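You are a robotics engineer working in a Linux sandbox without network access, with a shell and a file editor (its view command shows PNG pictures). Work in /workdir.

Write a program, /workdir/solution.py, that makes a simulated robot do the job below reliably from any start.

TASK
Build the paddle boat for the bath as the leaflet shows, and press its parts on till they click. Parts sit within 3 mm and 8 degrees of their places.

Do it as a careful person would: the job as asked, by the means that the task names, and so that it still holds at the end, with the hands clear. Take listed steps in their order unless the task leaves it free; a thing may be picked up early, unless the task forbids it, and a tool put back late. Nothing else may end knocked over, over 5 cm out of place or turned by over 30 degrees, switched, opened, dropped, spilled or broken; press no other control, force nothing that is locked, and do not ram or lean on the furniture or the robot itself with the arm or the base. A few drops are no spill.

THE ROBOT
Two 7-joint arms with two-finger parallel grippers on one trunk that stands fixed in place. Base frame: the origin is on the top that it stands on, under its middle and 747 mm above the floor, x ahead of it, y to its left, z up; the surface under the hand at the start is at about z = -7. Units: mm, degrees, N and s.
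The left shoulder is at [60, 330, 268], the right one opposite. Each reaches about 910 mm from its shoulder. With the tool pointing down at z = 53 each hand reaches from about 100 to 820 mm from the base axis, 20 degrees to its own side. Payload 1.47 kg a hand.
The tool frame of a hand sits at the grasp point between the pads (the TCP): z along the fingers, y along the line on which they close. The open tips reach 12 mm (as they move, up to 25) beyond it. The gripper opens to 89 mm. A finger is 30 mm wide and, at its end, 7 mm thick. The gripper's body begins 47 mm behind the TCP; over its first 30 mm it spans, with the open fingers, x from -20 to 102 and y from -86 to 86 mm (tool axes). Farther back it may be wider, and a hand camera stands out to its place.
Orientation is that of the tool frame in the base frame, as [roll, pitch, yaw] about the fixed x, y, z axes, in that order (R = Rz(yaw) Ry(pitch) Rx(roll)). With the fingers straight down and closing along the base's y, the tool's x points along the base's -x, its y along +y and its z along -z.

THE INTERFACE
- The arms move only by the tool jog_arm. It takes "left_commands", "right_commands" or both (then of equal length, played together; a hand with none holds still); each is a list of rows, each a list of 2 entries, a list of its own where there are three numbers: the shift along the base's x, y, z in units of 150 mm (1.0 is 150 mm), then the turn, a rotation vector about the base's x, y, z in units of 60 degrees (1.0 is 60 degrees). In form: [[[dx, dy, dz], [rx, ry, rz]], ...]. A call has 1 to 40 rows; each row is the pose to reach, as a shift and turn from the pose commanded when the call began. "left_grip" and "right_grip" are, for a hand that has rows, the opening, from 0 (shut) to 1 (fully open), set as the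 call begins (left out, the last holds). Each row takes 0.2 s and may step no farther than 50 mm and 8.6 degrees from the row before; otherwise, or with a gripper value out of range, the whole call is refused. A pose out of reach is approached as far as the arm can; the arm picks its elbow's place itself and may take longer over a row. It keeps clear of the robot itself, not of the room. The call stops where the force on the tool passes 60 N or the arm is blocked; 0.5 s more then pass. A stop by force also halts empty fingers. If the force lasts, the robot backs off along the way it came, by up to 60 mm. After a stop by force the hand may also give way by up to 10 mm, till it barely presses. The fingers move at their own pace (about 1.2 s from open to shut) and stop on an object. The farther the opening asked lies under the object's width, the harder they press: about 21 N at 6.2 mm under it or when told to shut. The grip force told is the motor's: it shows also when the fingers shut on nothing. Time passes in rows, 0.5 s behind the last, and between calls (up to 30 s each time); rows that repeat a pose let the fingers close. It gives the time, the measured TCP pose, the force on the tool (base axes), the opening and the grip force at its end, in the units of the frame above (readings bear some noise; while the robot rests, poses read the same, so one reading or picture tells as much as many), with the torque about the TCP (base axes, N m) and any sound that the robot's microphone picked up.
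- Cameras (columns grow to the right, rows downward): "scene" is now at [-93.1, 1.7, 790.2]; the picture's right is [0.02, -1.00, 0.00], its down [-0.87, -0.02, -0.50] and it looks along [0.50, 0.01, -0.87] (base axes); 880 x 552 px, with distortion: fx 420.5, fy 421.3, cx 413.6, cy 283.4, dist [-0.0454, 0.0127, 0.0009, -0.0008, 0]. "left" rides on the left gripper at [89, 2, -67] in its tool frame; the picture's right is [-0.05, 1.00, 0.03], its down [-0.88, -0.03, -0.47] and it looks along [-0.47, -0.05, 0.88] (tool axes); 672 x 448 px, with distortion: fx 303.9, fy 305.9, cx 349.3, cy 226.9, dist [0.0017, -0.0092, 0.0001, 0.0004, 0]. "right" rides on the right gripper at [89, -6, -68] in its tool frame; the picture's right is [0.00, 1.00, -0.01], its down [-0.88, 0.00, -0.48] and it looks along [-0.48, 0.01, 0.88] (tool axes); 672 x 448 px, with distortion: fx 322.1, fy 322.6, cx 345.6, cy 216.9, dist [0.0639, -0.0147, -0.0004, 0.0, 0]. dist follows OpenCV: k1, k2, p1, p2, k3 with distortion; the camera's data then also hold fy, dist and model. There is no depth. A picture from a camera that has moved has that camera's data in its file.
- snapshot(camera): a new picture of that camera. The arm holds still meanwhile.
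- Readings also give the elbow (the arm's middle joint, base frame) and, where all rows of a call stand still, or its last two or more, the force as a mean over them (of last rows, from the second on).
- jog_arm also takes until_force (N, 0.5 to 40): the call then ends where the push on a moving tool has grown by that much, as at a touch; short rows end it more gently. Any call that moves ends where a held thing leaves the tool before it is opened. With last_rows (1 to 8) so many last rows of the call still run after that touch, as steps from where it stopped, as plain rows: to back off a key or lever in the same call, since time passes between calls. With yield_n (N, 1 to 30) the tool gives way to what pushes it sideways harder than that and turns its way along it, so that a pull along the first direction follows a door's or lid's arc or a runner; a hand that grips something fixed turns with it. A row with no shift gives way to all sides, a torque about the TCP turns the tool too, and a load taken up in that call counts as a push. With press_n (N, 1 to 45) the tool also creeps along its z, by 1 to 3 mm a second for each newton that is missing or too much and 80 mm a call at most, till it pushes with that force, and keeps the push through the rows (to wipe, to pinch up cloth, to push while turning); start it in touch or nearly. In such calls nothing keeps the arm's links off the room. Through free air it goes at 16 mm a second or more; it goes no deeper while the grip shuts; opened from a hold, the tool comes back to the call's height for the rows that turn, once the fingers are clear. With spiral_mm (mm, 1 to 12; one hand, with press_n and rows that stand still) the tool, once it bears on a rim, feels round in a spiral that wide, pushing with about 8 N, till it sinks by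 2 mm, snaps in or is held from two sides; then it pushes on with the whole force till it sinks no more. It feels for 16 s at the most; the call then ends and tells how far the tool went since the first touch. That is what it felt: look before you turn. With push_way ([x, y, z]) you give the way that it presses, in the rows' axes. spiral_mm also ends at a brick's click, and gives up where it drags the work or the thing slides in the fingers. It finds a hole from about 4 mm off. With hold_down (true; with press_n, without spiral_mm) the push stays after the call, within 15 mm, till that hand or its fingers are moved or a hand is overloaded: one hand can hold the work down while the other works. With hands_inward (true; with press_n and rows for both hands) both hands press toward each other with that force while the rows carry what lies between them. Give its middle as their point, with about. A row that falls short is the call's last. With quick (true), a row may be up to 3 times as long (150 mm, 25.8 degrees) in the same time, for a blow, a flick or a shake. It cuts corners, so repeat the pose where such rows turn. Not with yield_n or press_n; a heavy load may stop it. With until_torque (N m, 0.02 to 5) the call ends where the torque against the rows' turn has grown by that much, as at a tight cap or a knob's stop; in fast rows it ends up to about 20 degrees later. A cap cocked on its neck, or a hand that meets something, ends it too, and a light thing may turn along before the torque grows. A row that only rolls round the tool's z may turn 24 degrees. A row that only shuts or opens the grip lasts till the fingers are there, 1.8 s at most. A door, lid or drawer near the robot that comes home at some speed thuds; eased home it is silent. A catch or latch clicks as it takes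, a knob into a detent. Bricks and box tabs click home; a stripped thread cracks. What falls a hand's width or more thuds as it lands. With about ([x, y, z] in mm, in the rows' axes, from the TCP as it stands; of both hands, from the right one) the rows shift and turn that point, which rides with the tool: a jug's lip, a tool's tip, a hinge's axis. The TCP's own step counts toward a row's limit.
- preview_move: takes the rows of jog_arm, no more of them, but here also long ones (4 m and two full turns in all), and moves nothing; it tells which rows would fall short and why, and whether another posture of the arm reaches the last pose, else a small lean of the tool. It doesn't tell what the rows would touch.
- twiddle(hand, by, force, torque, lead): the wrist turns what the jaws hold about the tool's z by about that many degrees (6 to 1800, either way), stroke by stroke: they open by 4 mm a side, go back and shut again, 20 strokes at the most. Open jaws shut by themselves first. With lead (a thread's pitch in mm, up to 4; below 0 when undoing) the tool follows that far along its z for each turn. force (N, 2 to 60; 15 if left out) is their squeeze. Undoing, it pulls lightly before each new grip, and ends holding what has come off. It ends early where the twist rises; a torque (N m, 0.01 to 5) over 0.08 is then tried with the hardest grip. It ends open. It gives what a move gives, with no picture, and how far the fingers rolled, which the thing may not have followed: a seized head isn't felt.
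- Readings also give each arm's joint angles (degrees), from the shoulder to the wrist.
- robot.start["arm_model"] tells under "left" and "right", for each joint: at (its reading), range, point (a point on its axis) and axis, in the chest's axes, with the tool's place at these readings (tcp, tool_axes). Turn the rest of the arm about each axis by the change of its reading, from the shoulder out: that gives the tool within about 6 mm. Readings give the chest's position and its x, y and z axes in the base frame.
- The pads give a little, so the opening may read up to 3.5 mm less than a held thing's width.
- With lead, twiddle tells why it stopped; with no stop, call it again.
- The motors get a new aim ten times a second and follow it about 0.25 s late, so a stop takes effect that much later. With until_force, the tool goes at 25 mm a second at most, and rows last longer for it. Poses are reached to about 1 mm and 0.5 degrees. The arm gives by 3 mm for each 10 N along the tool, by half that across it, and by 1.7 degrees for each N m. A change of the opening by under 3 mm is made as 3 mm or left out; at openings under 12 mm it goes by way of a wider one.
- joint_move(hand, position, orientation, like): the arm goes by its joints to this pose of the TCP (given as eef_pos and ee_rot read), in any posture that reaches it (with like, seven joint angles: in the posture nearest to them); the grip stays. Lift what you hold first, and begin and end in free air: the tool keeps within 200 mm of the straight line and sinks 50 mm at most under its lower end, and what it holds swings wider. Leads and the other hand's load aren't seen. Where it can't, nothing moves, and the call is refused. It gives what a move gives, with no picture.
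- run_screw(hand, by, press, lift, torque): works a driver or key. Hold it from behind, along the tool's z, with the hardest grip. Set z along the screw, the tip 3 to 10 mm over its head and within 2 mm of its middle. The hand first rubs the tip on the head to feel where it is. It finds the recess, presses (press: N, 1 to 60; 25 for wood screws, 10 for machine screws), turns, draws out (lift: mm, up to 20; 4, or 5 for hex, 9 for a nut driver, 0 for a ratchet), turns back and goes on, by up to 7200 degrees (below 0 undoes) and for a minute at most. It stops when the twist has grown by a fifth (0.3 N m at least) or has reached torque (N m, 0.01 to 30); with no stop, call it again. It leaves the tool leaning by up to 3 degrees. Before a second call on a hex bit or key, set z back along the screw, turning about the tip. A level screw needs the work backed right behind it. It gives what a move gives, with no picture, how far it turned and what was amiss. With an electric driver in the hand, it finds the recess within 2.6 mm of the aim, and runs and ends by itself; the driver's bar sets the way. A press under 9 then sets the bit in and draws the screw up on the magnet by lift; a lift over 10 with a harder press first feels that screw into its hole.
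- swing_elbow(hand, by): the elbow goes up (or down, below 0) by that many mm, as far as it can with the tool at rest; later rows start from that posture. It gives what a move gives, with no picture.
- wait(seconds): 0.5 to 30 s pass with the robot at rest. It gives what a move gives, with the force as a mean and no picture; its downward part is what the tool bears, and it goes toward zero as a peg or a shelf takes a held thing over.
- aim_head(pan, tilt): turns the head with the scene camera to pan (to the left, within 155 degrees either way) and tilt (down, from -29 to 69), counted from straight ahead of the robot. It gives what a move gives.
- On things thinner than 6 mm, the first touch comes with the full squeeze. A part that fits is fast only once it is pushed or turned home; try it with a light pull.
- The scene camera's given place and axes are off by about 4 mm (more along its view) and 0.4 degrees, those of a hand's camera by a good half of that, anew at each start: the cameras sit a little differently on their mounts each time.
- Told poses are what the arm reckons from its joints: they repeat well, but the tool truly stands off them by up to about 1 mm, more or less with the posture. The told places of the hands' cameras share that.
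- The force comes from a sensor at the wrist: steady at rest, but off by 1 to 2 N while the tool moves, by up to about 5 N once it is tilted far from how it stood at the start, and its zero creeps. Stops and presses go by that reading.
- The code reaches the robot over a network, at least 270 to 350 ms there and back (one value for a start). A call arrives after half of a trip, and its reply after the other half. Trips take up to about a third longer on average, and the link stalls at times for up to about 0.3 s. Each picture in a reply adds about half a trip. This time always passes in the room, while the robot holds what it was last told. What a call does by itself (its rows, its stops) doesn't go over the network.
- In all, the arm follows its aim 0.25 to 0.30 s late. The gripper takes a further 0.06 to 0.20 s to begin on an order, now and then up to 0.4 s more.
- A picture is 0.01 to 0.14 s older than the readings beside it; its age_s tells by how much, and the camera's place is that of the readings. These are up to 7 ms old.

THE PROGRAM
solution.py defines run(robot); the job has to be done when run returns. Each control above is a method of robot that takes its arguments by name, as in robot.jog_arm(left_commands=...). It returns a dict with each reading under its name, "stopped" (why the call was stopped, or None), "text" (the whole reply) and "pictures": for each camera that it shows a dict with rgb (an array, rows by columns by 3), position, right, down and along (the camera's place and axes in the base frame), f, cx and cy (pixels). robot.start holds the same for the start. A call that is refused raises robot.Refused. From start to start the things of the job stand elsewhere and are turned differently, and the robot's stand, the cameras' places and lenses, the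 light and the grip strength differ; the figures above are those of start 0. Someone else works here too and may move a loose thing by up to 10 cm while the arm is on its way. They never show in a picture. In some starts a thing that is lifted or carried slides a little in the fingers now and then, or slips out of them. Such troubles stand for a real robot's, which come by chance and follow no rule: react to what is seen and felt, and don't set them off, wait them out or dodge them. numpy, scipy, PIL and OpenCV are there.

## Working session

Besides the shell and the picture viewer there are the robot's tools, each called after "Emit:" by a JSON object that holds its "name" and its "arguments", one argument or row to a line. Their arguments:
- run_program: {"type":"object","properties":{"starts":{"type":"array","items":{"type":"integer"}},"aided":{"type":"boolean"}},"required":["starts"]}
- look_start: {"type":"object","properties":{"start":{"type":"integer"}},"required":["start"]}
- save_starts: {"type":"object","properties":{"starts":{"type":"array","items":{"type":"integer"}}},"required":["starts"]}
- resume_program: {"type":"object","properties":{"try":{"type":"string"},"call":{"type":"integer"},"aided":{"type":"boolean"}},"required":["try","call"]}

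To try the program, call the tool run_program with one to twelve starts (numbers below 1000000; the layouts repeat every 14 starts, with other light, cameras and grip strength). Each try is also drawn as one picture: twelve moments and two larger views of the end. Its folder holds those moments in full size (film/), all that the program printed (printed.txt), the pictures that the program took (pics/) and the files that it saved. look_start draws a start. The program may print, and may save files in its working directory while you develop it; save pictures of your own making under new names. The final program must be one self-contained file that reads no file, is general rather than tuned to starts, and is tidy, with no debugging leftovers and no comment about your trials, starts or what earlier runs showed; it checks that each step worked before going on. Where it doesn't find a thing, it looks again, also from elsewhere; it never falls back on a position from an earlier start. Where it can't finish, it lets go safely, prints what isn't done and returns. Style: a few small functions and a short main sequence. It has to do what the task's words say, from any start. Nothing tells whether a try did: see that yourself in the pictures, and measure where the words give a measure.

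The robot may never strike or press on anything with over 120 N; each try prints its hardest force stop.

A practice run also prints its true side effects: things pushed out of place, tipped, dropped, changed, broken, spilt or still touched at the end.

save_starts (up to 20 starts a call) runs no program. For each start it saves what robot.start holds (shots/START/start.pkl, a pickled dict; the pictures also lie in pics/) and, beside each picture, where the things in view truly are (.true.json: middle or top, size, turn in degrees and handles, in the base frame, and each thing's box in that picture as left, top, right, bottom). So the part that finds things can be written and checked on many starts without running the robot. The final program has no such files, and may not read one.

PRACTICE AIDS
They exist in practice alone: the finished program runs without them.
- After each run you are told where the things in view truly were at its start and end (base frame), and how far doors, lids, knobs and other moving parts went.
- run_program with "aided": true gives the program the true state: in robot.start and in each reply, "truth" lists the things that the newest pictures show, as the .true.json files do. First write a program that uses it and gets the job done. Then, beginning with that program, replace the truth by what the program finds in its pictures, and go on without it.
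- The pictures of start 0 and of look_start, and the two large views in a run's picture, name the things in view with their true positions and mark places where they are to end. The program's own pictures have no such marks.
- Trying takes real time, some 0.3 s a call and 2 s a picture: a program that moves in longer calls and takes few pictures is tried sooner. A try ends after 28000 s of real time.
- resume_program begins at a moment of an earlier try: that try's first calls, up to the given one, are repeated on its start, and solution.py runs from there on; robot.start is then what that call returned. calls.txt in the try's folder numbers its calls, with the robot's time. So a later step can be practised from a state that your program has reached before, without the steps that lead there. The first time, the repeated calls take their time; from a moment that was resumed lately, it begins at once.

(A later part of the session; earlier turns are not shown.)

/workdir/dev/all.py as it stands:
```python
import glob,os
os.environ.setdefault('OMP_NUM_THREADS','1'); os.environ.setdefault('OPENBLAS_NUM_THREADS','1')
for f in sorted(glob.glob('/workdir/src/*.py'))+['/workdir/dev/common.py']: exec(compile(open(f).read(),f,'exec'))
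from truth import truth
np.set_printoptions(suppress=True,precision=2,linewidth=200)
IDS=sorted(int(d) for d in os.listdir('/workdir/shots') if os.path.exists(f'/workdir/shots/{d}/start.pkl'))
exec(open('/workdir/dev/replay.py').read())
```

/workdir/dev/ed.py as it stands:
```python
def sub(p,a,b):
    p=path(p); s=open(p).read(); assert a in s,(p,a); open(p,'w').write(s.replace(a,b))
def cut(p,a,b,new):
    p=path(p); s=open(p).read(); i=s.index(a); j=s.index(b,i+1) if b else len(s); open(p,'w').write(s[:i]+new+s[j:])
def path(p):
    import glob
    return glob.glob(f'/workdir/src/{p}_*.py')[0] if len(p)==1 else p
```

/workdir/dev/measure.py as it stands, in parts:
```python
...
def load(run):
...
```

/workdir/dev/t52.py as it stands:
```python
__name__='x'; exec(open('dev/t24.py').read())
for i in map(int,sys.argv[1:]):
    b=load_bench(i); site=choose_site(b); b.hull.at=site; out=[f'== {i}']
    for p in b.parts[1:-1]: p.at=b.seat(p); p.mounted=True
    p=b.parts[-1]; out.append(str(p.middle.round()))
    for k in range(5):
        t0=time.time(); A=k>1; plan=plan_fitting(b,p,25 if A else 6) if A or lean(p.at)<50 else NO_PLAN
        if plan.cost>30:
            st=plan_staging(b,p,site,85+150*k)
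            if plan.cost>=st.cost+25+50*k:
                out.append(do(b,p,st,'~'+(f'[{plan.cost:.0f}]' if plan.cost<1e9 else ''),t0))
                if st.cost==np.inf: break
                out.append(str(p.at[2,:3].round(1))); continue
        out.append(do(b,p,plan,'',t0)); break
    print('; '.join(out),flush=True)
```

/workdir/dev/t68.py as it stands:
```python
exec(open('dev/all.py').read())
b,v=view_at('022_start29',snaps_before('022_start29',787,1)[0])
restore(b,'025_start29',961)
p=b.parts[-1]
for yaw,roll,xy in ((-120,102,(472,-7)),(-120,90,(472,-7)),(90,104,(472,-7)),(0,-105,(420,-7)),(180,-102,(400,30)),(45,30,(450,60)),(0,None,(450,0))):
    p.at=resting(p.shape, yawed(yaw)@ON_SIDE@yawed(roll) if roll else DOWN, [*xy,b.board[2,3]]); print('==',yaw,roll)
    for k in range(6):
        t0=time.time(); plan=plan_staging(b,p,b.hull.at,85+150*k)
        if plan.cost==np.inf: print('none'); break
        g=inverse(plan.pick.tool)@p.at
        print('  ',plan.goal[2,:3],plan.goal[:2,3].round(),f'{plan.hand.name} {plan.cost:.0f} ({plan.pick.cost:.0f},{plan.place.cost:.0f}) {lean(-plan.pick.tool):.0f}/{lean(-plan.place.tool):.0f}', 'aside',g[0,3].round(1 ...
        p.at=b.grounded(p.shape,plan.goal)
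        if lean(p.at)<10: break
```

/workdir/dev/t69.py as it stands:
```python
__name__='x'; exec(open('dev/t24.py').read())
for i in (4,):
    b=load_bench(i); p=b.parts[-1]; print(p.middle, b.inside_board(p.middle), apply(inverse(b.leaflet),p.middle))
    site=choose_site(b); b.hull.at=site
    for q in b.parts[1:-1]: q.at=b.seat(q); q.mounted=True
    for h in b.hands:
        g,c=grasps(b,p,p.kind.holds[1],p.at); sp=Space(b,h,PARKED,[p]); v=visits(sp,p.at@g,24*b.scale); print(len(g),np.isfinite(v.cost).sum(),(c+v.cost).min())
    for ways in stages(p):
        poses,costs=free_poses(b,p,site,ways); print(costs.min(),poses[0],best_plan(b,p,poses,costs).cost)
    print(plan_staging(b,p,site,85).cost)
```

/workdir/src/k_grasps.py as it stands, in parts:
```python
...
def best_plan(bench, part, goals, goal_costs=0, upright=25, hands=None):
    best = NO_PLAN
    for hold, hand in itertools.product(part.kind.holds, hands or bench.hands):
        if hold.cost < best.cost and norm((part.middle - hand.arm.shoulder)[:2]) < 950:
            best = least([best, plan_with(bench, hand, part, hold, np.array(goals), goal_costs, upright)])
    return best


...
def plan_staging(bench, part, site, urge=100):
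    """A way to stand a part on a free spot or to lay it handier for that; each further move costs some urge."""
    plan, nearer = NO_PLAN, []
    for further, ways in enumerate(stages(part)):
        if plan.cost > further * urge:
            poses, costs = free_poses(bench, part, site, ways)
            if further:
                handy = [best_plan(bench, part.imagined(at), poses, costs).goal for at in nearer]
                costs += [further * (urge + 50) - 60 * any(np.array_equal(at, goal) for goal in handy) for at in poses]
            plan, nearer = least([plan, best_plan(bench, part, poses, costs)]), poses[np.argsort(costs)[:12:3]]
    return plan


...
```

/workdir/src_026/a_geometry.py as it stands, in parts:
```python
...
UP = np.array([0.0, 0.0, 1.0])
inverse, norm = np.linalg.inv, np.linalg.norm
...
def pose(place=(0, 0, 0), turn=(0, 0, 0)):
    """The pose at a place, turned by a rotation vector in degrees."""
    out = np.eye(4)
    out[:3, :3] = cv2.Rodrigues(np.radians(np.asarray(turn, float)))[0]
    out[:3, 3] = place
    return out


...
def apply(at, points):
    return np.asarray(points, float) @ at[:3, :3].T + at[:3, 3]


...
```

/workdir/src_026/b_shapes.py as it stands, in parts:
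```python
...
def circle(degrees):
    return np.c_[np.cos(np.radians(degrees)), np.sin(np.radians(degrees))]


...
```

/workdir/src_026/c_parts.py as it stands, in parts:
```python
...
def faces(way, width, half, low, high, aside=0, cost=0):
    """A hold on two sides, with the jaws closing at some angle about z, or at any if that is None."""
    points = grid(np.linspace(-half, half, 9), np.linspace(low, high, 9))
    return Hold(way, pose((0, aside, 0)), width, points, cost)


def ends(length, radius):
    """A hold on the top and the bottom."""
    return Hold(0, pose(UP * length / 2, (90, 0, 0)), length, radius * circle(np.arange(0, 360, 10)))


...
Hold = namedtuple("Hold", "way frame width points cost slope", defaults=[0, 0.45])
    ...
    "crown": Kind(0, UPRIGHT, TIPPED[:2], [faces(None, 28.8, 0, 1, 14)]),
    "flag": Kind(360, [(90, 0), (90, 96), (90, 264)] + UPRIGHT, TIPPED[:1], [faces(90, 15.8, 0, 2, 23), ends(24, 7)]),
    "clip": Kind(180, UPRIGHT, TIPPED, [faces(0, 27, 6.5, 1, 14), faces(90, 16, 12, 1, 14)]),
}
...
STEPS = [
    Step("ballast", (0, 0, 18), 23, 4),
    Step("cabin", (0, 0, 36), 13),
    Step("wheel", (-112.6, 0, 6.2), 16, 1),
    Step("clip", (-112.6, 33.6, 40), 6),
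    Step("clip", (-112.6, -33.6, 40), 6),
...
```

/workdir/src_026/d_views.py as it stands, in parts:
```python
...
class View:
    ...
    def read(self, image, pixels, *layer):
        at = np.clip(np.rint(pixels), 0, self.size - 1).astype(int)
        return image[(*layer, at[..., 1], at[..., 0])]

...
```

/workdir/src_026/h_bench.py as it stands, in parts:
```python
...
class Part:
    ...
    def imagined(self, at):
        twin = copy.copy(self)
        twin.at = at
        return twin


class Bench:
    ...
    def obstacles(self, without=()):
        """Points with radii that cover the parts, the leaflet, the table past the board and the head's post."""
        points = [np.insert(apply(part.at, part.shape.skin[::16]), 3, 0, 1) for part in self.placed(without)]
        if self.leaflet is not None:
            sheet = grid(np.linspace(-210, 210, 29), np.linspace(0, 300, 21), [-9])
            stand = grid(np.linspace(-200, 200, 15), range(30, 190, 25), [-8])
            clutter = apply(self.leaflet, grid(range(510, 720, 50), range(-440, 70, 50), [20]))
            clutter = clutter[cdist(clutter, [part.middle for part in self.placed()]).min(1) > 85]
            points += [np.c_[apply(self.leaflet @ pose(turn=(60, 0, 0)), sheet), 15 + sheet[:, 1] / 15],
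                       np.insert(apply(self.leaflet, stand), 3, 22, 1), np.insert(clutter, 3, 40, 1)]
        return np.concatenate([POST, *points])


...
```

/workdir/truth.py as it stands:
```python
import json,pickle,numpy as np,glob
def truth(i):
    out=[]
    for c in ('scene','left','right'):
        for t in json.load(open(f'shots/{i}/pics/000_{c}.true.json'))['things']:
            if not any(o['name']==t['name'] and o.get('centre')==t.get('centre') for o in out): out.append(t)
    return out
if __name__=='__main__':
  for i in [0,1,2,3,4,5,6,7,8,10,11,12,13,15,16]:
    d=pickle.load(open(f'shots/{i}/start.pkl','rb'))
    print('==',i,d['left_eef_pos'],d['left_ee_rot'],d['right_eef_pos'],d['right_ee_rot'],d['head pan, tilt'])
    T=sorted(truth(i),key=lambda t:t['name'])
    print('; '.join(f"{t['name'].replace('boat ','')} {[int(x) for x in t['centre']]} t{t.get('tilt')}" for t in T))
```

```bash
cd /workdir; cat > dev/t70.py <<'E'
exec(open('dev/all.py').read())
seen=set()
for d in sorted(glob.glob('runs/*/states.pkl'))[::-1]:
    run=d.split('/')[1]; s=int(run.split('start')[1])
    if os.path.exists(f'runs/{run}/resumed.pkl') or s in seen: continue
    seen.add(s); S=pickle.load(open(d,'rb')); sc,board,leaf,parts,hands=S[min(S)]
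    out=[]
    for (at,m),name in zip(parts,['hull']+[x.name for x in STEPS]):
        if at is not None:
            q=apply(inverse(leaf),at[:3,3]+at[:3,2]*12)
            if q[1]>-75 and abs(q[0])<260: out.append(f'{name} {q[:2].round()} ax{abs(at[:3,2]@leaf[:3,1]):.1f}')
    print(s%14,run,out)
E
python3 dev/t70.py | sort -n; ls shots/4/pics
```

```text
0 021_start0 ['ballast [-177.  -63.] ax0.0']
1 014_start1 ['wheel [190. -65.] ax0.0', 'mast [ 77. -37.] ax0.7']
1 022_start29 ['wheel [190. -66.] ax0.0', 'mast [ 77. -39.] ax0.7']
2 011_start2 []
2 015_start16 []
3 022_start31 ['cabin [-63. -75.] ax0.0', 'ring [-223.  -50.] ax0.0']
4 014_start4 ['clip [117. -74.] ax0.1', 'flag [-10. -32.] ax1.0']
4 022_start32 ['clip [114. -75.] ax0.0', 'flag [-13. -32.] ax1.0']
5 021_start19 ['ballast [-105.  -46.] ax0.0']
6 022_start34 []
7 022_start21 []
8 022_start22 ['wheelhouse [-245.  -57.] ax0.0', 'crown [-60. -59.] ax0.0']
11 022_start25 ['vent [192. -26.] ax0.9', 'crown [-26. -46.] ax0.0']
13 022_start27 ['vent [111. -68.] ax0.7', 'ring [-124.  -52.] ax0.0']
000_left.json
000_left.png
000_left.true.json
000_right.json
000_right.png
000_right.true.json
000_scene.json
000_scene.png
000_scene.true.json
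```

View /workdir/shots/4/pics/000_scene.png

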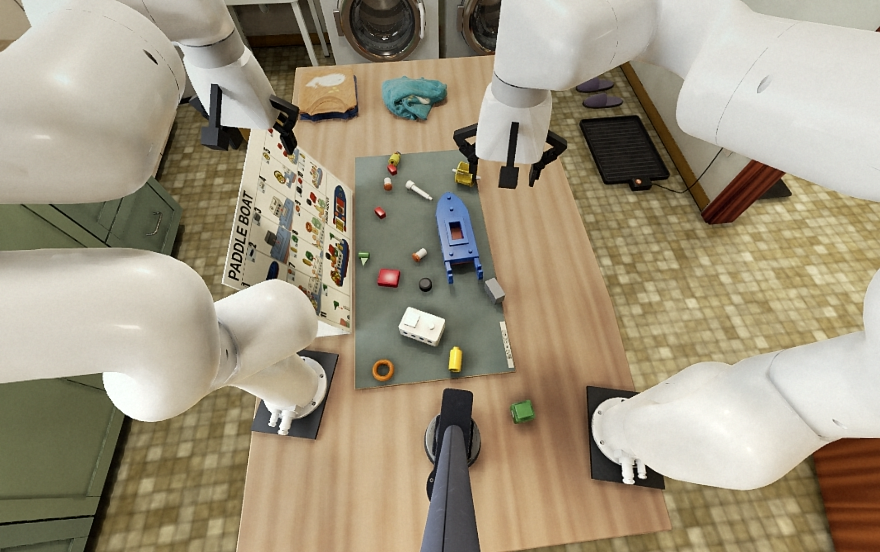

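```bash
cd /workdir; cat > /tmp/e.py <<'E'
exec(open('dev/ed.py').read())
sub('k','''                handy = [best_plan(bench, part.imagined(at), poses, costs).goal for at in nearer]
                costs += [further * (urge + 50) - 60 * any(np.array_equal(at, goal) for goal in handy) for at in poses]
''','''                ways_back = (best_plan(bench, part.imagined(at), poses, costs) for at in nearer)
                handy = next((back.goal for back in ways_back if back.cost < np.inf), None)
                costs += [further * (urge + 50) - 60 * np.array_equal(at, handy) for at in poses]
''')
sub('c','''def ends(length, radius):
    """A hold on the top and the bottom."""
    return Hold(0, pose(UP * length / 2, (90, 0, 0)), length, radius * circle(np.arange(0, 360, 10)))
''','''def ends(length, radius, askew=0):
    """A hold on the top and the bottom, square or so many degrees askew."""
    return Hold(90, pose(UP * length / 2, (90 + askew, 0, 0)), length + abs(askew) * radius / 40,
                radius * circle(np.arange(0, 360, 10)), 5 * abs(askew))
''')
sub('c','''TIPPED[:1], [faces(90, 15.8, 0, 2, 23), ends(24, 7)]),''','''TIPPED[:1],
                 [faces(90, 15.8, 0, 2, 23), *(ends(24, 7, askew) for askew in (0, -14, 14))]),''')
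sub('h','15 + sheet[:, 1] / 15','12 + sheet[:, 1] / 13')
E
python3 /tmp/e.py; python3 dev/t69.py | tail -1; (timeout 560 python3 dev/t52.py 0 1 4 5 6 > /tmp/a.txt 2>&1 &) ; timeout 560 python3 dev/t68.py;  cat /tmp/a.txt
```

```text
298.5322753642172
== -120 102
   [0.21 0.98 0.  ] [513. 317.] left 223 (0,0) 2/2 aside -0.0 cover 9.0 22
   [-1.  0.  0.] [520. 334.] left 359 (37,10) 32/70 aside -4.4 cover 5.0 10
   [0. 0. 1.] [436. 409.] left 45 (8,5) 50/40 aside 3.8 cover -6.3 2
== -120 90
   [-0.  1.  0.] [513. 317.] left 222 (1,1) 0/0 aside -0.0 cover 11.0 21
   [-1.  0.  0.] [477. 390.] left 278 (5,9) 70/20 aside -11.0 cover 7.5 10
   [0. 0. 1.] [465. 402.] left 42 (12,2) 60/30 aside -0.2 cover -6.2 2
== 90 104
   [0.24 0.97 0.  ] [422. 368.] left 223 (0,1) 4/4 aside 0.0 cover 9.0 20
   [-1.  0.  0.] [492. 418.] left 329 (24,54) 34/70 aside -2.2 cover 5.0 10
   [0. 0. 1.] [488. 423.] left 42 (12,2) 60/30 aside -0.2 cover -6.2 2
== 0 -105
   [ 0.26 -0.97  0.  ] [479. -29.] left 221 (0,0) 5/5 aside -0.0 cover 9.0 32
   [-1.  0.  0.] [519. 327.] left 370 (23,33) 35/70 aside -2.2 cover 5.0 8
   [0. 0. 1.] [436. 409.] left 49 (12,5) 50/40 aside 3.8 cover -6.3 2
== 180 -102
   [-1.  0.  0.] [519. 327.] left 217 (43,9) 32/70 aside -4.4 cover 5.0 28
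   [0. 0. 1.] [436. 409.] left 49 (12,5) 50/40 aside 3.8 cover -6.3 2
== 45 30
   [-1.  0.  0.] [480. -11.] left 88 (1,1) 10/20 aside -0.0 cover 9.0 9
   [0. 0. 1.] [491. -30.] right 42 (11,2) 60/30 aside -0.2 cover -6.2 2
== 0 None
   [-1.  0.  0.] [491.  -5.] left 166 (3,6) 20/70 aside -13.2 cover 20.4 6
   [0. 0. 1.] [481. -12.] right 45 (9,5) 50/40 aside 3.8 cover -6.3 2
== 0; [614. 136.   8.]; flag~ l128(6,17) 19/70; [-1.  0.  0.]; flag~ r46(16,2) 60/30; [0. 0. 1.]; flag l9(0,1) 0/0
== 1; [440. -55.  12.]; flag~ l226(1,0) 2/2 16s; [ 0.  1. -0.]; flag~ l324(7,5) 21/70; [-1.  0.  0.]; flag r57(22,2) 60/30
== 4; [378. 263.   7.]; flag~ r299(61,6) 9/9 12s; [ 0.  1. -0.]; flag~ l279(6,18) 21/70 12s; [-1.  0.  0.]; flag l42(7,5) 40/50
== 5; [195. 367.  12.]; flag~ l218(28,20) 61/30 13s; [-1.  0.  0.]; flag~ l49(14,1) 60/30; [0. 0. 1.]; flag l11(1,1) 0/0
== 6; [ 745. -207.   11.]; flag~ r222(1,1) 3/3 14s; [-0.  1.  0.]; flag~ l271(6,3) 68/20 8s; [-1.  0.  0.]; flag l50(12,3) 60/30
```

```bash
cd /workdir; sed -i 's/radius \* circle(np.arange(0, 360, 10)), 5 \* abs(askew))/radius * circle(np.arange(0, 360, 10)), 2 * abs(askew))/' src/c_parts.py; timeout 200 python3 dev/t52.py 4; echo 'run = traced(run, 12)' > dev/tail_all.py; ./build.sh dev/recorder.py dev/trace.py dev/tail_all.py; python3 -c "import solution"; rm -f trace.txt
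```

```text
== 4; [378. 263.   7.]; flag~ r269(8,4) 15/15 15s; [ 0.  1. -0.]; flag~ l279(6,18) 21/70 13s; [-1.  0.  0.]; flag l42(7,5) 40/50 9s
2014 solution.py
```

Emit:
{"name": "run_program", "arguments": {
  "starts": [46,38,40,30,33,43,48,39],
  "aided": true
}}

```text
start 46: the program ran to its end; ended at 553 s after 253 calls; force stops 0; side effects: none; picture: runs/027_start46/film.png
truly, at the start (base frame, mm): boat hull middle [468.0, 46.0, 23.0], turned 16.0 degrees; ballast block middle [328.0, -59.0, 15.0], turned 34.0 degrees; paddle wheel middle [670.0, 40.0, 28.0], turned -15.0 degrees; life ring middle [117.0, 160.0, 5.0], turned 43.0 degrees; boat cabin middle [220.0, 93.0, 20.0], turned 77.0 degrees; axle clip middle [680.0, 250.0, 7.0], turned -140.0 degrees; axle clip middle [525.0, 252.0, 7.0], turned -133.0 degrees; deck vent middle [407.0, 129.0, 10.0], turned -36.0 degrees; deck vent middle [623.0, 251.0, 10.0], turned 16.0 degrees; wheelhouse middle [70.0, -131.0, 9.0], turned -160.0 degrees; smokestack middle [158.0, 12.0, 11.0], turned -172.0 degrees; wheelhouse roof middle [336.0, 192.0, 6.0], turned 1.0 degrees; smokestack crown middle [329.0, 102.0, 7.0], turned 31.0 degrees; duck captain middle [722.0, 248.0, 11.0], turned -7.0 degrees; boat mast middle [610.0, 161.0, 8.0], turned -120.0 degrees; boat flag middle [379.0, 262.0, 7.0], turned 4.0 degrees
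truly, at the end (base frame, mm): boat hull middle [416.0, 48.0, 29.0], turned 74.0 degrees; ballast block middle [330.0, -57.0, 15.0], turned 34.0 degrees; paddle wheel middle [670.0, 40.0, 28.0], turned -15.0 degrees; life ring middle [117.0, 160.0, 5.0], turned 43.0 degrees; boat cabin middle [220.0, 93.0, 20.0], turned 77.0 degrees; axle clip middle [680.0, 250.0, 7.0], turned -140.0 degrees; axle clip middle [525.0, 252.0, 7.0], turned -133.0 degrees; deck vent middle [222.0, -66.0, 17.0], turned -23.0 degrees; deck vent middle [623.0, 251.0, 10.0], turned 16.0 degrees; wheelhouse middle [70.0, -131.0, 9.0], turned -160.0 degrees; smokestack middle [158.0, 12.0, 11.0], turned -172.0 degrees; wheelhouse roof middle [336.0, 192.0, 6.0], turned 1.0 degrees; smokestack crown middle [329.0, 102.0, 7.0], turned 31.0 degrees; duck captain middle [722.0, 248.0, 11.0], turned -7.0 degrees; boat mast middle [610.0, 161.0, 8.0], turned -120.0 degrees; boat flag middle [379.0, 262.0, 7.0], turned 4.0 degrees
115 the hull is not where it was
141 the hull is not where it was
169 the hull is not where it was
198 the hull is not where it was
225 the hull is not where it was
251 the hull is not where it was
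251 the hull is not where it was
Stopped: the hull is not where it was. Not fitted: ballast, cabin, wheel, clip, clip, vent, vent, stack, wheelhouse, ring, crown, roof, duck, mast, flag
wall 1273 cpu 282 MB 521

start 38: the program ran to its end; ended at 1585 s after 723 calls; force stops 0; side effects: none; picture: runs/027_start38/film.png
truly, at the start (base frame, mm): boat hull middle [262.0, 379.0, 27.0], turned 43.0 degrees; paddle wheel middle [210.0, 176.0, 28.0], turned 87.0 degrees; life ring middle [506.0, 573.0, 10.0], turned 81.0 degrees; boat cabin middle [471.0, 429.0, 24.0], turned -89.0 degrees; axle clip middle [514.0, 73.0, 12.0], turned -131.0 degrees; axle clip middle [227.0, 86.0, 12.0], turned -128.0 degrees; deck vent middle [359.0, 1.0, 12.0], turned -95.0 degrees; deck vent middle [430.0, -47.0, 8.0], turned -95.0 degrees; smokestack middle [537.0, 677.0, 9.0], turned 48.0 degrees; wheelhouse roof middle [298.0, 606.0, 11.0], turned -143.0 degrees; smokestack crown middle [531.0, 456.0, 12.0], turned -16.0 degrees; duck captain middle [347.0, 168.0, 16.0], turned -166.0 degrees; boat mast middle [397.0, 112.0, 12.0], turned 28.0 degrees; boat flag middle [414.0, 181.0, 12.0], turned 6.0 degrees; folded pajama top middle [560.0, -319.0, 29.0], turned -8.0 degrees; folded pajama top middle [560.0, -311.0, 8.0], turned -10.0 degrees
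truly, at the end (base frame, mm): boat hull middle [400.0, 173.0, 27.0], turned 102.0 degrees; paddle wheel middle [428.0, 65.0, 38.0], turned 102.0 degrees; life ring middle [506.0, 573.0, 10.0], turned 81.0 degrees; boat cabin middle [400.0, 173.0, 60.0], turned 102.0 degrees; axle clip middle [231.0, 64.0, 12.0], turned -29.0 degrees; axle clip middle [390.0, 58.0, 51.0], turned -78.0 degrees; deck vent middle [359.0, 1.0, 12.0], turned -91.0 degrees; deck vent middle [430.0, -47.0, 8.0], turned -95.0 degrees; smokestack middle [537.0, 677.0, 9.0], turned 48.0 degrees; wheelhouse roof middle [299.0, 606.0, 11.0], turned -143.0 degrees; smokestack crown middle [531.0, 456.0, 12.0], turned -16.0 degrees; duck captain middle [412.0, 623.0, 16.0], turned 103.0 degrees; boat mast middle [534.0, 325.0, 44.0], turned -119.0 degrees; boat flag middle [540.0, 166.0, 9.0], turned 179.0 degrees; bath boat board middle [411.0, 327.0, 1.0], turned -99.0 degrees
333 the clip doesn't click
437 something is in the way
486 something is in the way
535 something is in the way
584 something is in the way
662 something is in the way
708 something is in the way
721 something is in the way
Stopped: something is in the way. Not fitted: clip, vent, vent, stack, wheelhouse, ring, crown, roof, duck, mast, flag
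wall 2495 cpu 402 MB 507

start 40: the program ran to its end; ended at 2592 s after 1183 calls; force stops 0; side effects: none; picture: runs/027_start40/film.png
truly, at the start (base frame, mm): boat hull middle [509.0, 50.0, 28.0], turned 25.0 degrees; ballast block middle [342.0, -157.0, 13.0], turned -35.0 degrees; paddle wheel middle [716.0, 36.0, 32.0], turned 131.0 degrees; life ring middle [434.0, -72.0, 10.0], turned 40.0 degrees; boat cabin middle [406.0, 158.0, 25.0], turned -14.0 degrees; axle clip middle [699.0, 182.0, 12.0], turned -116.0 degrees; axle clip middle [798.0, 254.0, 12.0], turned 153.0 degrees; deck vent middle [853.0, 151.0, 12.0], turned 22.0 degrees; deck vent middle [658.0, 254.0, 15.0], turned -177.0 degrees; wheelhouse middle [313.0, -231.0, 14.0], turned -175.0 degrees; smokestack middle [100.0, -55.0, 10.0], turned -20.0 degrees; wheelhouse roof middle [168.0, 94.0, 11.0], turned 46.0 degrees; smokestack crown middle [271.0, 139.0, 12.0], turned 89.0 degrees; duck captain middle [744.0, 288.0, 16.0], turned 120.0 degrees; boat mast middle [784.0, 83.0, 12.0], turned 109.0 degrees; boat flag middle [460.0, 208.0, 12.0], turned 124.0 degrees
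truly, at the end (base frame, mm): boat hull middle [564.0, 59.0, 28.0], turned 85.0 degrees; paddle wheel middle [555.0, -56.0, 39.0], turned 85.0 degrees; life ring middle [562.0, 38.0, 80.0], turned 91.0 degrees; boat cabin middle [564.0, 59.0, 62.0], turned 85.0 degrees; axle clip middle [519.0, -53.0, 53.0], turned -96.0 degrees; axle clip middle [588.0, -59.0, 53.0], turned -96.0 degrees; deck vent middle [581.0, -6.0, 59.0], turned -83.0 degrees; deck vent middle [536.0, -1.0, 59.0], turned 38.0 degrees; wheelhouse middle [566.0, 82.0, 91.0], turned 85.0 degrees; smokestack middle [562.0, 38.0, 99.0], turned 126.0 degrees; wheelhouse roof middle [566.0, 82.0, 109.0], turned 85.0 degrees; smokestack crown middle [562.0, 38.0, 123.0], turned 99.0 degrees; duck captain middle [570.0, 127.0, 64.0], turned 80.0 degrees; boat mast middle [573.0, 165.0, 82.0], turned 175.0 degrees; boat flag middle [572.0, 154.0, 126.0], turned 85.0 degrees; boat leaflet middle [435.0, 381.0, 139.0], turned 16.0 degrees
149 the boat has moved
191 the boat has moved
446 the vent has turned in the fingers
487 the vent has turned in the fingers
633 something is in the way
665 something is in the way
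770 the wheelhouse has turned in the fingers
968 it found no way there; nothing moved
1135 the flag has turned in the fingers
wall 3143 cpu 541 MB 511

start 30: the program ran to its end; ended at 3267 s after 1230 calls; force stops 0; side effects: boat wheel was dropped, not set down; picture: runs/027_start30/film.png
truly, at the start (base frame, mm): boat hull middle [530.0, -60.0, 27.0], turned 1.0 degrees; ballast block middle [467.0, 23.0, 20.0], turned 111.0 degrees; paddle wheel middle [756.0, -44.0, 31.0], turned -1.0 degrees; life ring middle [362.0, -120.0, 11.0], turned -79.0 degrees; boat cabin middle [330.0, 20.0, 24.0], turned -59.0 degrees; axle clip middle [835.0, -64.0, 12.0], turned -88.0 degrees; axle clip middle [716.0, -128.0, 12.0], turned 166.0 degrees; deck vent middle [661.0, 107.0, 15.0], turned 103.0 degrees; deck vent middle [817.0, 86.0, 15.0], turned -48.0 degrees; wheelhouse middle [219.0, 101.0, 20.0], turned 48.0 degrees; smokestack middle [257.0, 0.0, 16.0], turned 128.0 degrees; wheelhouse roof middle [247.0, -124.0, 12.0], turned 174.0 degrees; smokestack crown middle [404.0, -142.0, 12.0], turned -6.0 degrees; duck captain middle [535.0, -246.0, 10.0], turned -120.0 degrees; boat mast middle [601.0, 11.0, 13.0], turned 122.0 degrees; boat flag middle [685.0, 36.0, 12.0], turned -76.0 degrees
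truly, at the end (base frame, mm): boat hull middle [480.0, -17.0, 27.0], turned -75.0 degrees; paddle wheel middle [458.0, 86.0, 37.0], turned 104.0 degrees; life ring middle [362.0, -120.0, 11.0], turned -79.0 degrees; boat cabin middle [480.0, -17.0, 58.0], turned -75.0 degrees; axle clip middle [835.0, -64.0, 12.0], turned -88.0 degrees; axle clip middle [716.0, -128.0, 12.0], turned 166.0 degrees; deck vent middle [661.0, 107.0, 15.0], turned 103.0 degrees; deck vent middle [817.0, 86.0, 15.0], turned -48.0 degrees; wheelhouse middle [219.0, 101.0, 20.0], turned 48.0 degrees; smokestack middle [257.0, 0.0, 16.0], turned 128.0 degrees; wheelhouse roof middle [247.0, -124.0, 12.0], turned 174.0 degrees; smokestack crown middle [404.0, -142.0, 12.0], turned -6.0 degrees; duck captain middle [535.0, -246.0, 10.0], turned -120.0 degrees; boat mast middle [601.0, 11.0, 13.0], turned 122.0 degrees; boat flag middle [685.0, 36.0, 12.0], turned -76.0 degrees; boat leaflet middle [523.0, 306.0, 128.0], turned -1.0 degrees
198 the right arm is held up
392 the wheel is not to be found
601 the wheel is not to be found
810 the wheel is not to be found
1019 the wheel is not to be found
1228 the wheel is not to be found
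1228 the wheel is not to be found
Stopped: the wheel is not to be found. Not fitted: wheel, clip, clip, vent, vent, stack, wheelhouse, ring, crown, roof, duck, mast, flag
wall 4710 cpu 1815 MB 512

start 33: the program ran to its end; ended at 1935 s after 892 calls; force stops 0; side effects: none; picture: runs/027_start33/film.png
truly, at the start (base frame, mm): boat hull middle [263.0, 388.0, 28.0], turned 75.0 degrees; ballast block middle [505.0, 452.0, 21.0], turned -43.0 degrees; paddle wheel middle [253.0, 157.0, 33.0], turned -1.0 degrees; life ring middle [158.0, 560.0, 4.0], turned -171.0 degrees; boat cabin middle [419.0, 440.0, 25.0], turned -82.0 degrees; axle clip middle [366.0, 30.0, 12.0], turned 38.0 degrees; axle clip middle [183.0, 70.0, 12.0], turned 101.0 degrees; deck vent middle [85.0, 206.0, 9.0], turned 177.0 degrees; deck vent middle [402.0, 313.0, 15.0], turned -60.0 degrees; wheelhouse middle [233.0, 771.0, 14.0], turned -64.0 degrees; smokestack middle [407.0, 662.0, 17.0], turned -50.0 degrees; wheelhouse roof middle [476.0, 602.0, 12.0], turned 150.0 degrees; smokestack crown middle [268.0, 572.0, 12.0], turned 55.0 degrees; duck captain middle [434.0, 135.0, 17.0], turned 33.0 degrees; boat mast middle [330.0, 169.0, 13.0], turned 44.0 degrees; boat flag middle [196.0, 367.0, 13.0], turned -110.0 degrees
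truly, at the end (base frame, mm): boat hull middle [371.0, 120.0, 28.0], turned 79.0 degrees; paddle wheel middle [350.0, 7.0, 40.0], turned 79.0 degrees; life ring middle [368.0, 99.0, 81.0], turned -92.0 degrees; boat cabin middle [371.0, 120.0, 62.0], turned 80.0 degrees; axle clip middle [384.0, 0.0, 54.0], turned 78.0 degrees; axle clip middle [316.0, 13.0, 54.0], turned -100.0 degrees; deck vent middle [382.0, 54.0, 59.0], turned 107.0 degrees; deck vent middle [338.0, 63.0, 59.0], turned -63.0 degrees; wheelhouse middle [376.0, 142.0, 91.0], turned 80.0 degrees; smokestack middle [368.0, 99.0, 99.0], turned 4.0 degrees; wheelhouse roof middle [376.0, 142.0, 109.0], turned 80.0 degrees; smokestack crown middle [368.0, 99.0, 124.0], turned 157.0 degrees; duck captain middle [384.0, 187.0, 65.0], turned 80.0 degrees; boat mast middle [391.0, 224.0, 83.0], turned -87.0 degrees; boat flag middle [389.0, 213.0, 126.0], turned 78.0 degrees; bath boat board middle [358.0, 350.0, 1.0], turned -94.0 degrees
140 something is in the way
845 the flag has turned in the fingers
wall 2766 cpu 507 MB 516

start 43: the program ran to its end; ended at 1922 s after 903 calls; force stops 0; side effects: none; picture: runs/027_start43/film.png
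truly, at the start (base frame, mm): boat hull middle [283.0, 321.0, 31.0], turned -153.0 degrees; paddle wheel middle [506.0, 96.0, 35.0], turned 64.0 degrees; life ring middle [476.0, 353.0, 12.0], turned 19.0 degrees; boat cabin middle [499.0, 465.0, 27.0], turned -165.0 degrees; axle clip middle [396.0, 168.0, 14.0], turned -100.0 degrees; axle clip middle [353.0, 55.0, 14.0], turned -97.0 degrees; deck vent middle [357.0, 140.0, 17.0], turned 47.0 degrees; deck vent middle [207.0, 99.0, 14.0], turned -165.0 degrees; wheelhouse middle [595.0, 606.0, 21.0], turned 167.0 degrees; smokestack middle [373.0, 608.0, 19.0], turned -139.0 degrees; smokestack crown middle [341.0, 462.0, 14.0], turned -66.0 degrees; duck captain middle [430.0, 27.0, 19.0], turned -94.0 degrees; boat mast middle [528.0, 182.0, 15.0], turned -149.0 degrees; boat flag middle [440.0, -55.0, 14.0], turned 104.0 degrees; bath boat board middle [421.0, 290.0, 3.0], turned -102.0 degrees; boat leaflet middle [695.0, 242.0, 126.0], turned -101.0 degrees
truly, at the end (base frame, mm): boat hull middle [333.0, 102.0, 31.0], turned -106.0 degrees; paddle wheel middle [366.0, 217.0, 42.0], turned 73.0 degrees; life ring middle [338.0, 124.0, 85.0], turned -18.0 degrees; boat cabin middle [333.0, 102.0, 66.0], turned -106.0 degrees; axle clip middle [400.0, 207.0, 57.0], turned -104.0 degrees; axle clip middle [331.0, 227.0, 57.0], turned -106.0 degrees; deck vent middle [373.0, 158.0, 63.0], turned -37.0 degrees; deck vent middle [328.0, 171.0, 63.0], turned 101.0 degrees; wheelhouse middle [326.0, 80.0, 96.0], turned 74.0 degrees; smokestack middle [339.0, 124.0, 104.0], turned 48.0 degrees; wheelhouse roof middle [326.0, 80.0, 114.0], turned -106.0 degrees; smokestack crown middle [339.0, 124.0, 129.0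], turned -107.0 degrees; duck captain middle [313.0, 35.0, 68.0], turned -105.0 degrees; boat mast middle [302.0, -3.0, 87.0], turned 31.0 degrees; boat flag middle [305.0, 8.0, 132.0], turned -104.0 degrees; folded pajama top middle [532.0, -363.0, 30.0], turned -12.0 degrees
172 the fingers don't hold the part
394 the vent has turned in the fingers
wall 2478 cpu 408 MB 506

start 48: the program ran to its end; ended at 3106 s after 1355 calls; force stops 0; side effects: none; picture: runs/027_start48/film.png
truly, at the start (base frame, mm): boat hull middle [536.0, -153.0, 26.0], turned -9.0 degrees; ballast block middle [297.0, -147.0, 18.0], turned 113.0 degrees; paddle wheel middle [663.0, -104.0, 30.0], turned -115.0 degrees; life ring middle [433.0, 27.0, 9.0], turned 49.0 degrees; boat cabin middle [400.0, -282.0, 16.0], turned -59.0 degrees; axle clip middle [769.0, -117.0, 10.0], turned 59.0 degrees; axle clip middle [862.0, -69.0, 10.0], turned -76.0 degrees; deck vent middle [512.0, -71.0, 13.0], turned -103.0 degrees; deck vent middle [818.0, -81.0, 13.0], turned 20.0 degrees; wheelhouse middle [178.0, -240.0, 12.0], turned 23.0 degrees; smokestack middle [118.0, -136.0, 8.0], turned 33.0 degrees; wheelhouse roof middle [190.0, -6.0, 6.0], turned 121.0 degrees; smokestack crown middle [382.0, -31.0, 10.0], turned -1.0 degrees; duck captain middle [609.0, -1.0, 14.0], turned -77.0 degrees; boat mast middle [555.0, -226.0, 11.0], turned 142.0 degrees; boat flag middle [745.0, -207.0, 11.0], turned 178.0 degrees
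truly, at the end (base frame, mm): boat hull middle [311.0, -101.0, 26.0], turned 86.0 degrees; paddle wheel middle [306.0, -211.0, 36.0], turned -93.0 degrees; life ring middle [310.0, -121.0, 76.0], turned -42.0 degrees; boat cabin middle [311.0, -101.0, 58.0], turned 86.0 degrees; axle clip middle [272.0, -209.0, 50.0], turned -92.0 degrees; axle clip middle [338.0, -213.0, 50.0], turned -95.0 degrees; deck vent middle [286.0, -160.0, 55.0], turned 169.0 degrees; deck vent middle [329.0, -162.0, 55.0], turned -90.0 degrees; wheelhouse middle [313.0, -79.0, 86.0], turned -94.0 degrees; smokestack middle [310.0, -121.0, 93.0], turned -124.0 degrees; wheelhouse roof middle [313.0, -79.0, 103.0], turned 86.0 degrees; smokestack crown middle [310.0, -121.0, 117.0], turned 55.0 degrees; duck captain middle [315.0, -36.0, 60.0], turned 89.0 degrees; boat mast middle [318.0, 1.0, 78.0], turned 86.0 degrees; boat flag middle [317.0, -10.0, 120.0], turned 86.0 degrees
117 the fingers don't hold the part
339 something is in the way
737 the vent has turned in the fingers
1103 the mast has turned in the fingers
1204 the flag has moved
1260 it found no way there; nothing moved
1297 the flag has turned in the fingers
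wall 4181 cpu 942 MB 512

start 39: the program ran to its end; ended at 1930 s after 875 calls; force stops 0; side effects: none; picture: runs/027_start39/film.png
truly, at the start (base frame, mm): boat hull middle [247.0, 390.0, 30.0], turned -87.0 degrees; ballast block middle [182.0, 616.0, 22.0], turned 131.0 degrees; paddle wheel middle [327.0, 207.0, 34.0], turned -85.0 degrees; life ring middle [158.0, 441.0, 12.0], turned 64.0 degrees; boat cabin middle [345.0, 596.0, 27.0], turned -142.0 degrees; axle clip middle [166.0, 343.0, 14.0], turned 53.0 degrees; axle clip middle [167.0, 219.0, 14.0], turned 33.0 degrees; deck vent middle [420.0, 140.0, 17.0], turned -18.0 degrees; deck vent middle [481.0, 217.0, 17.0], turned 30.0 degrees; wheelhouse middle [282.0, 705.0, 23.0], turned 56.0 degrees; smokestack middle [360.0, 727.0, 18.0], turned 89.0 degrees; wheelhouse roof middle [124.0, 670.0, 11.0], turned 19.0 degrees; smokestack crown middle [450.0, 433.0, 14.0], turned -17.0 degrees; duck captain middle [333.0, 370.0, 18.0], turned 12.0 degrees; boat mast middle [425.0, 93.0, 15.0], turned -26.0 degrees; boat flag middle [384.0, 333.0, 14.0], turned 115.0 degrees
truly, at the end (base frame, mm): boat hull middle [306.0, 156.0, 30.0], turned 61.0 degrees; paddle wheel middle [249.0, 55.0, 41.0], turned -119.0 degrees; life ring middle [295.0, 136.0, 82.0], turned 66.0 degrees; boat cabin middle [306.0, 156.0, 64.0], turned 61.0 degrees; axle clip middle [220.0, 71.0, 55.0], turned -120.0 degrees; axle clip middle [280.0, 38.0, 55.0], turned 60.0 degrees; deck vent middle [256.0, 112.0, 61.0], turned -104.0 degrees; deck vent middle [295.0, 90.0, 61.0], turned -77.0 degrees; wheelhouse middle [316.0, 175.0, 93.0], turned -119.0 degrees; smokestack middle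 [295.0, 137.0, 100.0], turned 19.0 degrees; wheelhouse roof middle [316.0, 175.0, 110.0], turned 61.0 degrees; smokestack crown middle [295.0, 137.0, 125.0], turned 121.0 degrees; duck captain middle [338.0, 215.0, 66.0], turned 63.0 degrees; boat mast middle [357.0, 249.0, 84.0], turned -1.0 degrees; boat flag middle [351.0, 239.0, 128.0], turned 59.0 degrees; boat leaflet middle [592.0, 410.0, 138.0], turned -87.0 degrees
254 it found no way there; nothing moved
627 the roof has turned in the fingers
833 the flag has turned in the fingers
wall 2884 cpu 580 MB 501
```

```bash
cd /workdir; cp -r src src_027; head -60 runs/027_start46/trace.txt | cut -c1-200 | grep -v settle; python3 dev/digest.py 027_start38 027_start30 | cut -c1-220
```

```text
68    fit_boat 0.70 [70, 70] [-0.5 -0.8  1.3] [0.  0.  0.2] err [0.4 0.4 0.8] lean 0/0
68    fit_boat 0.71 [71, 71] [-0.1  0.  -0.3] [ 0.   0.  -0.4] err [0.4 0.4 0.6] lean 0/0
68 CHECKPOINT hull
73 TAKE vent right cost 36 (6,2) lean 45/40 w 23.6 [406.5 129.2  10.5] L85 -> [223.2 -66.4  -0.2] L0 t 166.4
76    grip_part vent 0.86 [0.1 0.  0. ] [-0.  0.  0.] err [-0.4  0.2  0.5] lean 85/83
85    follow_held vent 0.61 [ 0.4 -0.1 -0.1] [ 0. -0.  0.] err [ 1.  -0.3  0.8] lean 0/1
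91 TAKE hull right cost 5 (0,0) lean 10/10 w 28.2 [468.4  46.4  23.6] L0 -> [416.1  48.1  -0.2] L0 t 208.2
93    grip_part hull 0.67 [-0.2  0.2  0. ] [ 0.  0. -0.] err [0.1 0.6 0.6] lean 0/0
101    follow_held hull 0.50 [0.4 0.  0.1] [-0.  0. -0.] err [-0.2  0.7  0.5] lean 0/0
102      jog r [  0.5  -0.5 -75.8] [ 0.  -0.2 -0.1] -> [390.9  57.6  52.8] F [-0.5 -0.9  0.4] 28.1  stopped in row 16 (right hand): the forc
103      jog r [-0.5  0.1 -7.3] [0.5 0.1 0. ] -> [391.2  58.6  52.6] F [-0.2 -0.7  0.6] 28.1  stopped in row 2 (right hand): the force
115    fit_boat 0.38 [38, 38] [0. 0. 0.] [0. 0. 0.] err [0.1 0.9 1.3] lean 0/5
115 FAILED the hull is not where it was ['persist', 'place_hull', 'measure_hull']
119    fit_boat 0.33 [33, 33] [0. 0. 0.] [0. 0. 0.] err [ 0.2  0.9 -5.4] lean 0/5
119    fit_boat 0.71 [71, 71] [-2.9 -1.5  5.8] [-1.3  4.9 -0.6] err [-0.6 -0.1  0.3] lean 5/5
119 CHECKPOINT hull
119 TAKE hull right cost 10 (0,0) lean 13/10 w 28.2 [416.4  47.9  29.3] L5 -> [416.1  48.1  -0.2] L0 t 265.6
121    grip_part hull 0.66 [0.3 0.1 0. ] [0. 0. 0.] err [-0.3  0.   0.3] lean 5/5
129    follow_held hull 0.52 [ 0.  -0.1  0.3] [-0. -0.  0.] err [ 0.   1.2 -0.4] lean 0/0
130      jog r [ -0.2   0.7 -74.8] [-0.1  0.3  0.1] -> [443.   44.9  50.6] F [ 0.  -0.9  1.2] 28.3  stopped in row 15 (right hand): the forc
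131      jog r [ 0.5 -0.7 -4.9] [ 0.4 -0.6 -0.1] -> [442.8  44.9  50.6] F [-0.4 -0.9  1.1] 28.3  stopped in row 2 (right hand): the force
141    fit_boat 0.35 [35, 34] [0. 0. 0.] [0. 0. 0.] err [ 0.3  0.6 -0.8] lean 0/5
141 FAILED the hull is not where it was ['persist', 'place_hull', 'measure_hull']
145    fit_boat 0.30 [29, 30] [0. 0. 0.] [0. 0. 0.] err [ 0.1  0.6 -5.4] lean 0/5
145    fit_boat 0.73 [73, 73] [-1.8 -1.   5.7] [-1.6  4.8 -0.5] err [0.4 0.2 0.2] lean 5/5
145 CHECKPOINT hull
145 TAKE hull right cost 7 (0,0) lean 8/10 w 28.2 [415.4  48.2  29.2] L5 -> [416.1  48.1  -0.2] L0 t 320.8
147    grip_part hull 0.70 [-0.  -0.3  0. ] [0. 0. 0.] err [ 0.3 -0.   0.2] lean 5/5
155    follow_held hull 0.61 [-0.1 -0.3 -0.3] [ 0.  -0.   0.1] err [-0.6 -0.2 -0.2] lean 0/1
156      jog r [  0.3   0.8 -74.9] [ 0.1 -0.   0.1] -> [441.8  38.8  54.5] F [ 0.1 -0.6  0. ] 28.3  stopped in row 15 (right hand): the forc
157      jog r [ 0.2 -0.6 -5.1] [ 0.1 -0.3  0.1] -> [441.4  38.4  54.7] F [-0.2 -0.9  0.9] 28.3  stopped in row 2 (right hand): the force
169    fit_boat 0.37 [37, 37] [0. 0. 0.] [0. 0. 0.] err [-0.5  0.3 -0.6] lean 0/5
169 FAILED the hull is not where it was ['persist', 'place_hull', 'measure_hull']
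174    fit_boat 0.35 [35, 34] [0. 0. 0.] [0. 0. 0.] err [-0.6  0.2 -5.4] lean 0/5
174    fit_boat 0.73 [73, 73] [-1.8 -0.6  6.3] [-1.4  5.1  0. ] err [-0.3  0.2  0.8] lean 5/5
174 CHECKPOINT hull
== 027_start38
69 duck l107 1/1
90 mast r49 35/60
116 flag r214 19/70
136 hull l10 20/20 held0.49[0.7 0.1 0.2] level[ 0.1 -0.1  0.6]
174 ballast l17 0/0 | (0.5,-0.1)z-0.7 seen0.61
198 cabin l6 0/0 | (0.9,-0.1)z1.3 a0.5 HOME snap40N [ 0.3 -0.1 -1.5]
238 wheel l11 31/0 | (0.1,-0.2)z0.1 seen0.60
261 clip r19 0/0 | (-0.1,-0.2)z0.6 a0.4? HOME !!the clip doesn't click 
364 clip r20 0/0 | (0.5,0.6)z4.7 @[ 2.1 -1.   0.5] held0.42[-0.2 -0.   0.1] a0.7 HOME snap42N [ 0.1 -0.6 -3.3]
418 clip r20 0/0 STOP !!something is in the way 
468 clip r22 0/0 STOP !!something is in the way 
517 clip r22 0/0 STOP !!something is in the way 
566 clip r30 0/0 STOP !!something is in the way 
615 clip r16 10/10
643 clip r57 20/20 STOP !!something is in the way 
690 clip r31 10/10 STOP !!something is in the way  !!something is in the way 
== 027_start30
68 ballast r18 0/0
84 hull l6 10/10 level[ 0.9 -1.   1.4]
123 ballast r13 0/0 | (0.6,0.2)z0.2 seen0.76
150 cabin r5 0/0 | (0.3,0.0)z0.5 a1.1 HOME snap14N [-0.1  0.1 -1.6]
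188 wheel r8 10/0 !!the right arm is held up  !!the wheel is not to be found  !!the wheel is not to be found  !!the wheel is not to be found  !!the wheel is not to be found  !!the wheel is not to be found  !!the wheel is
```

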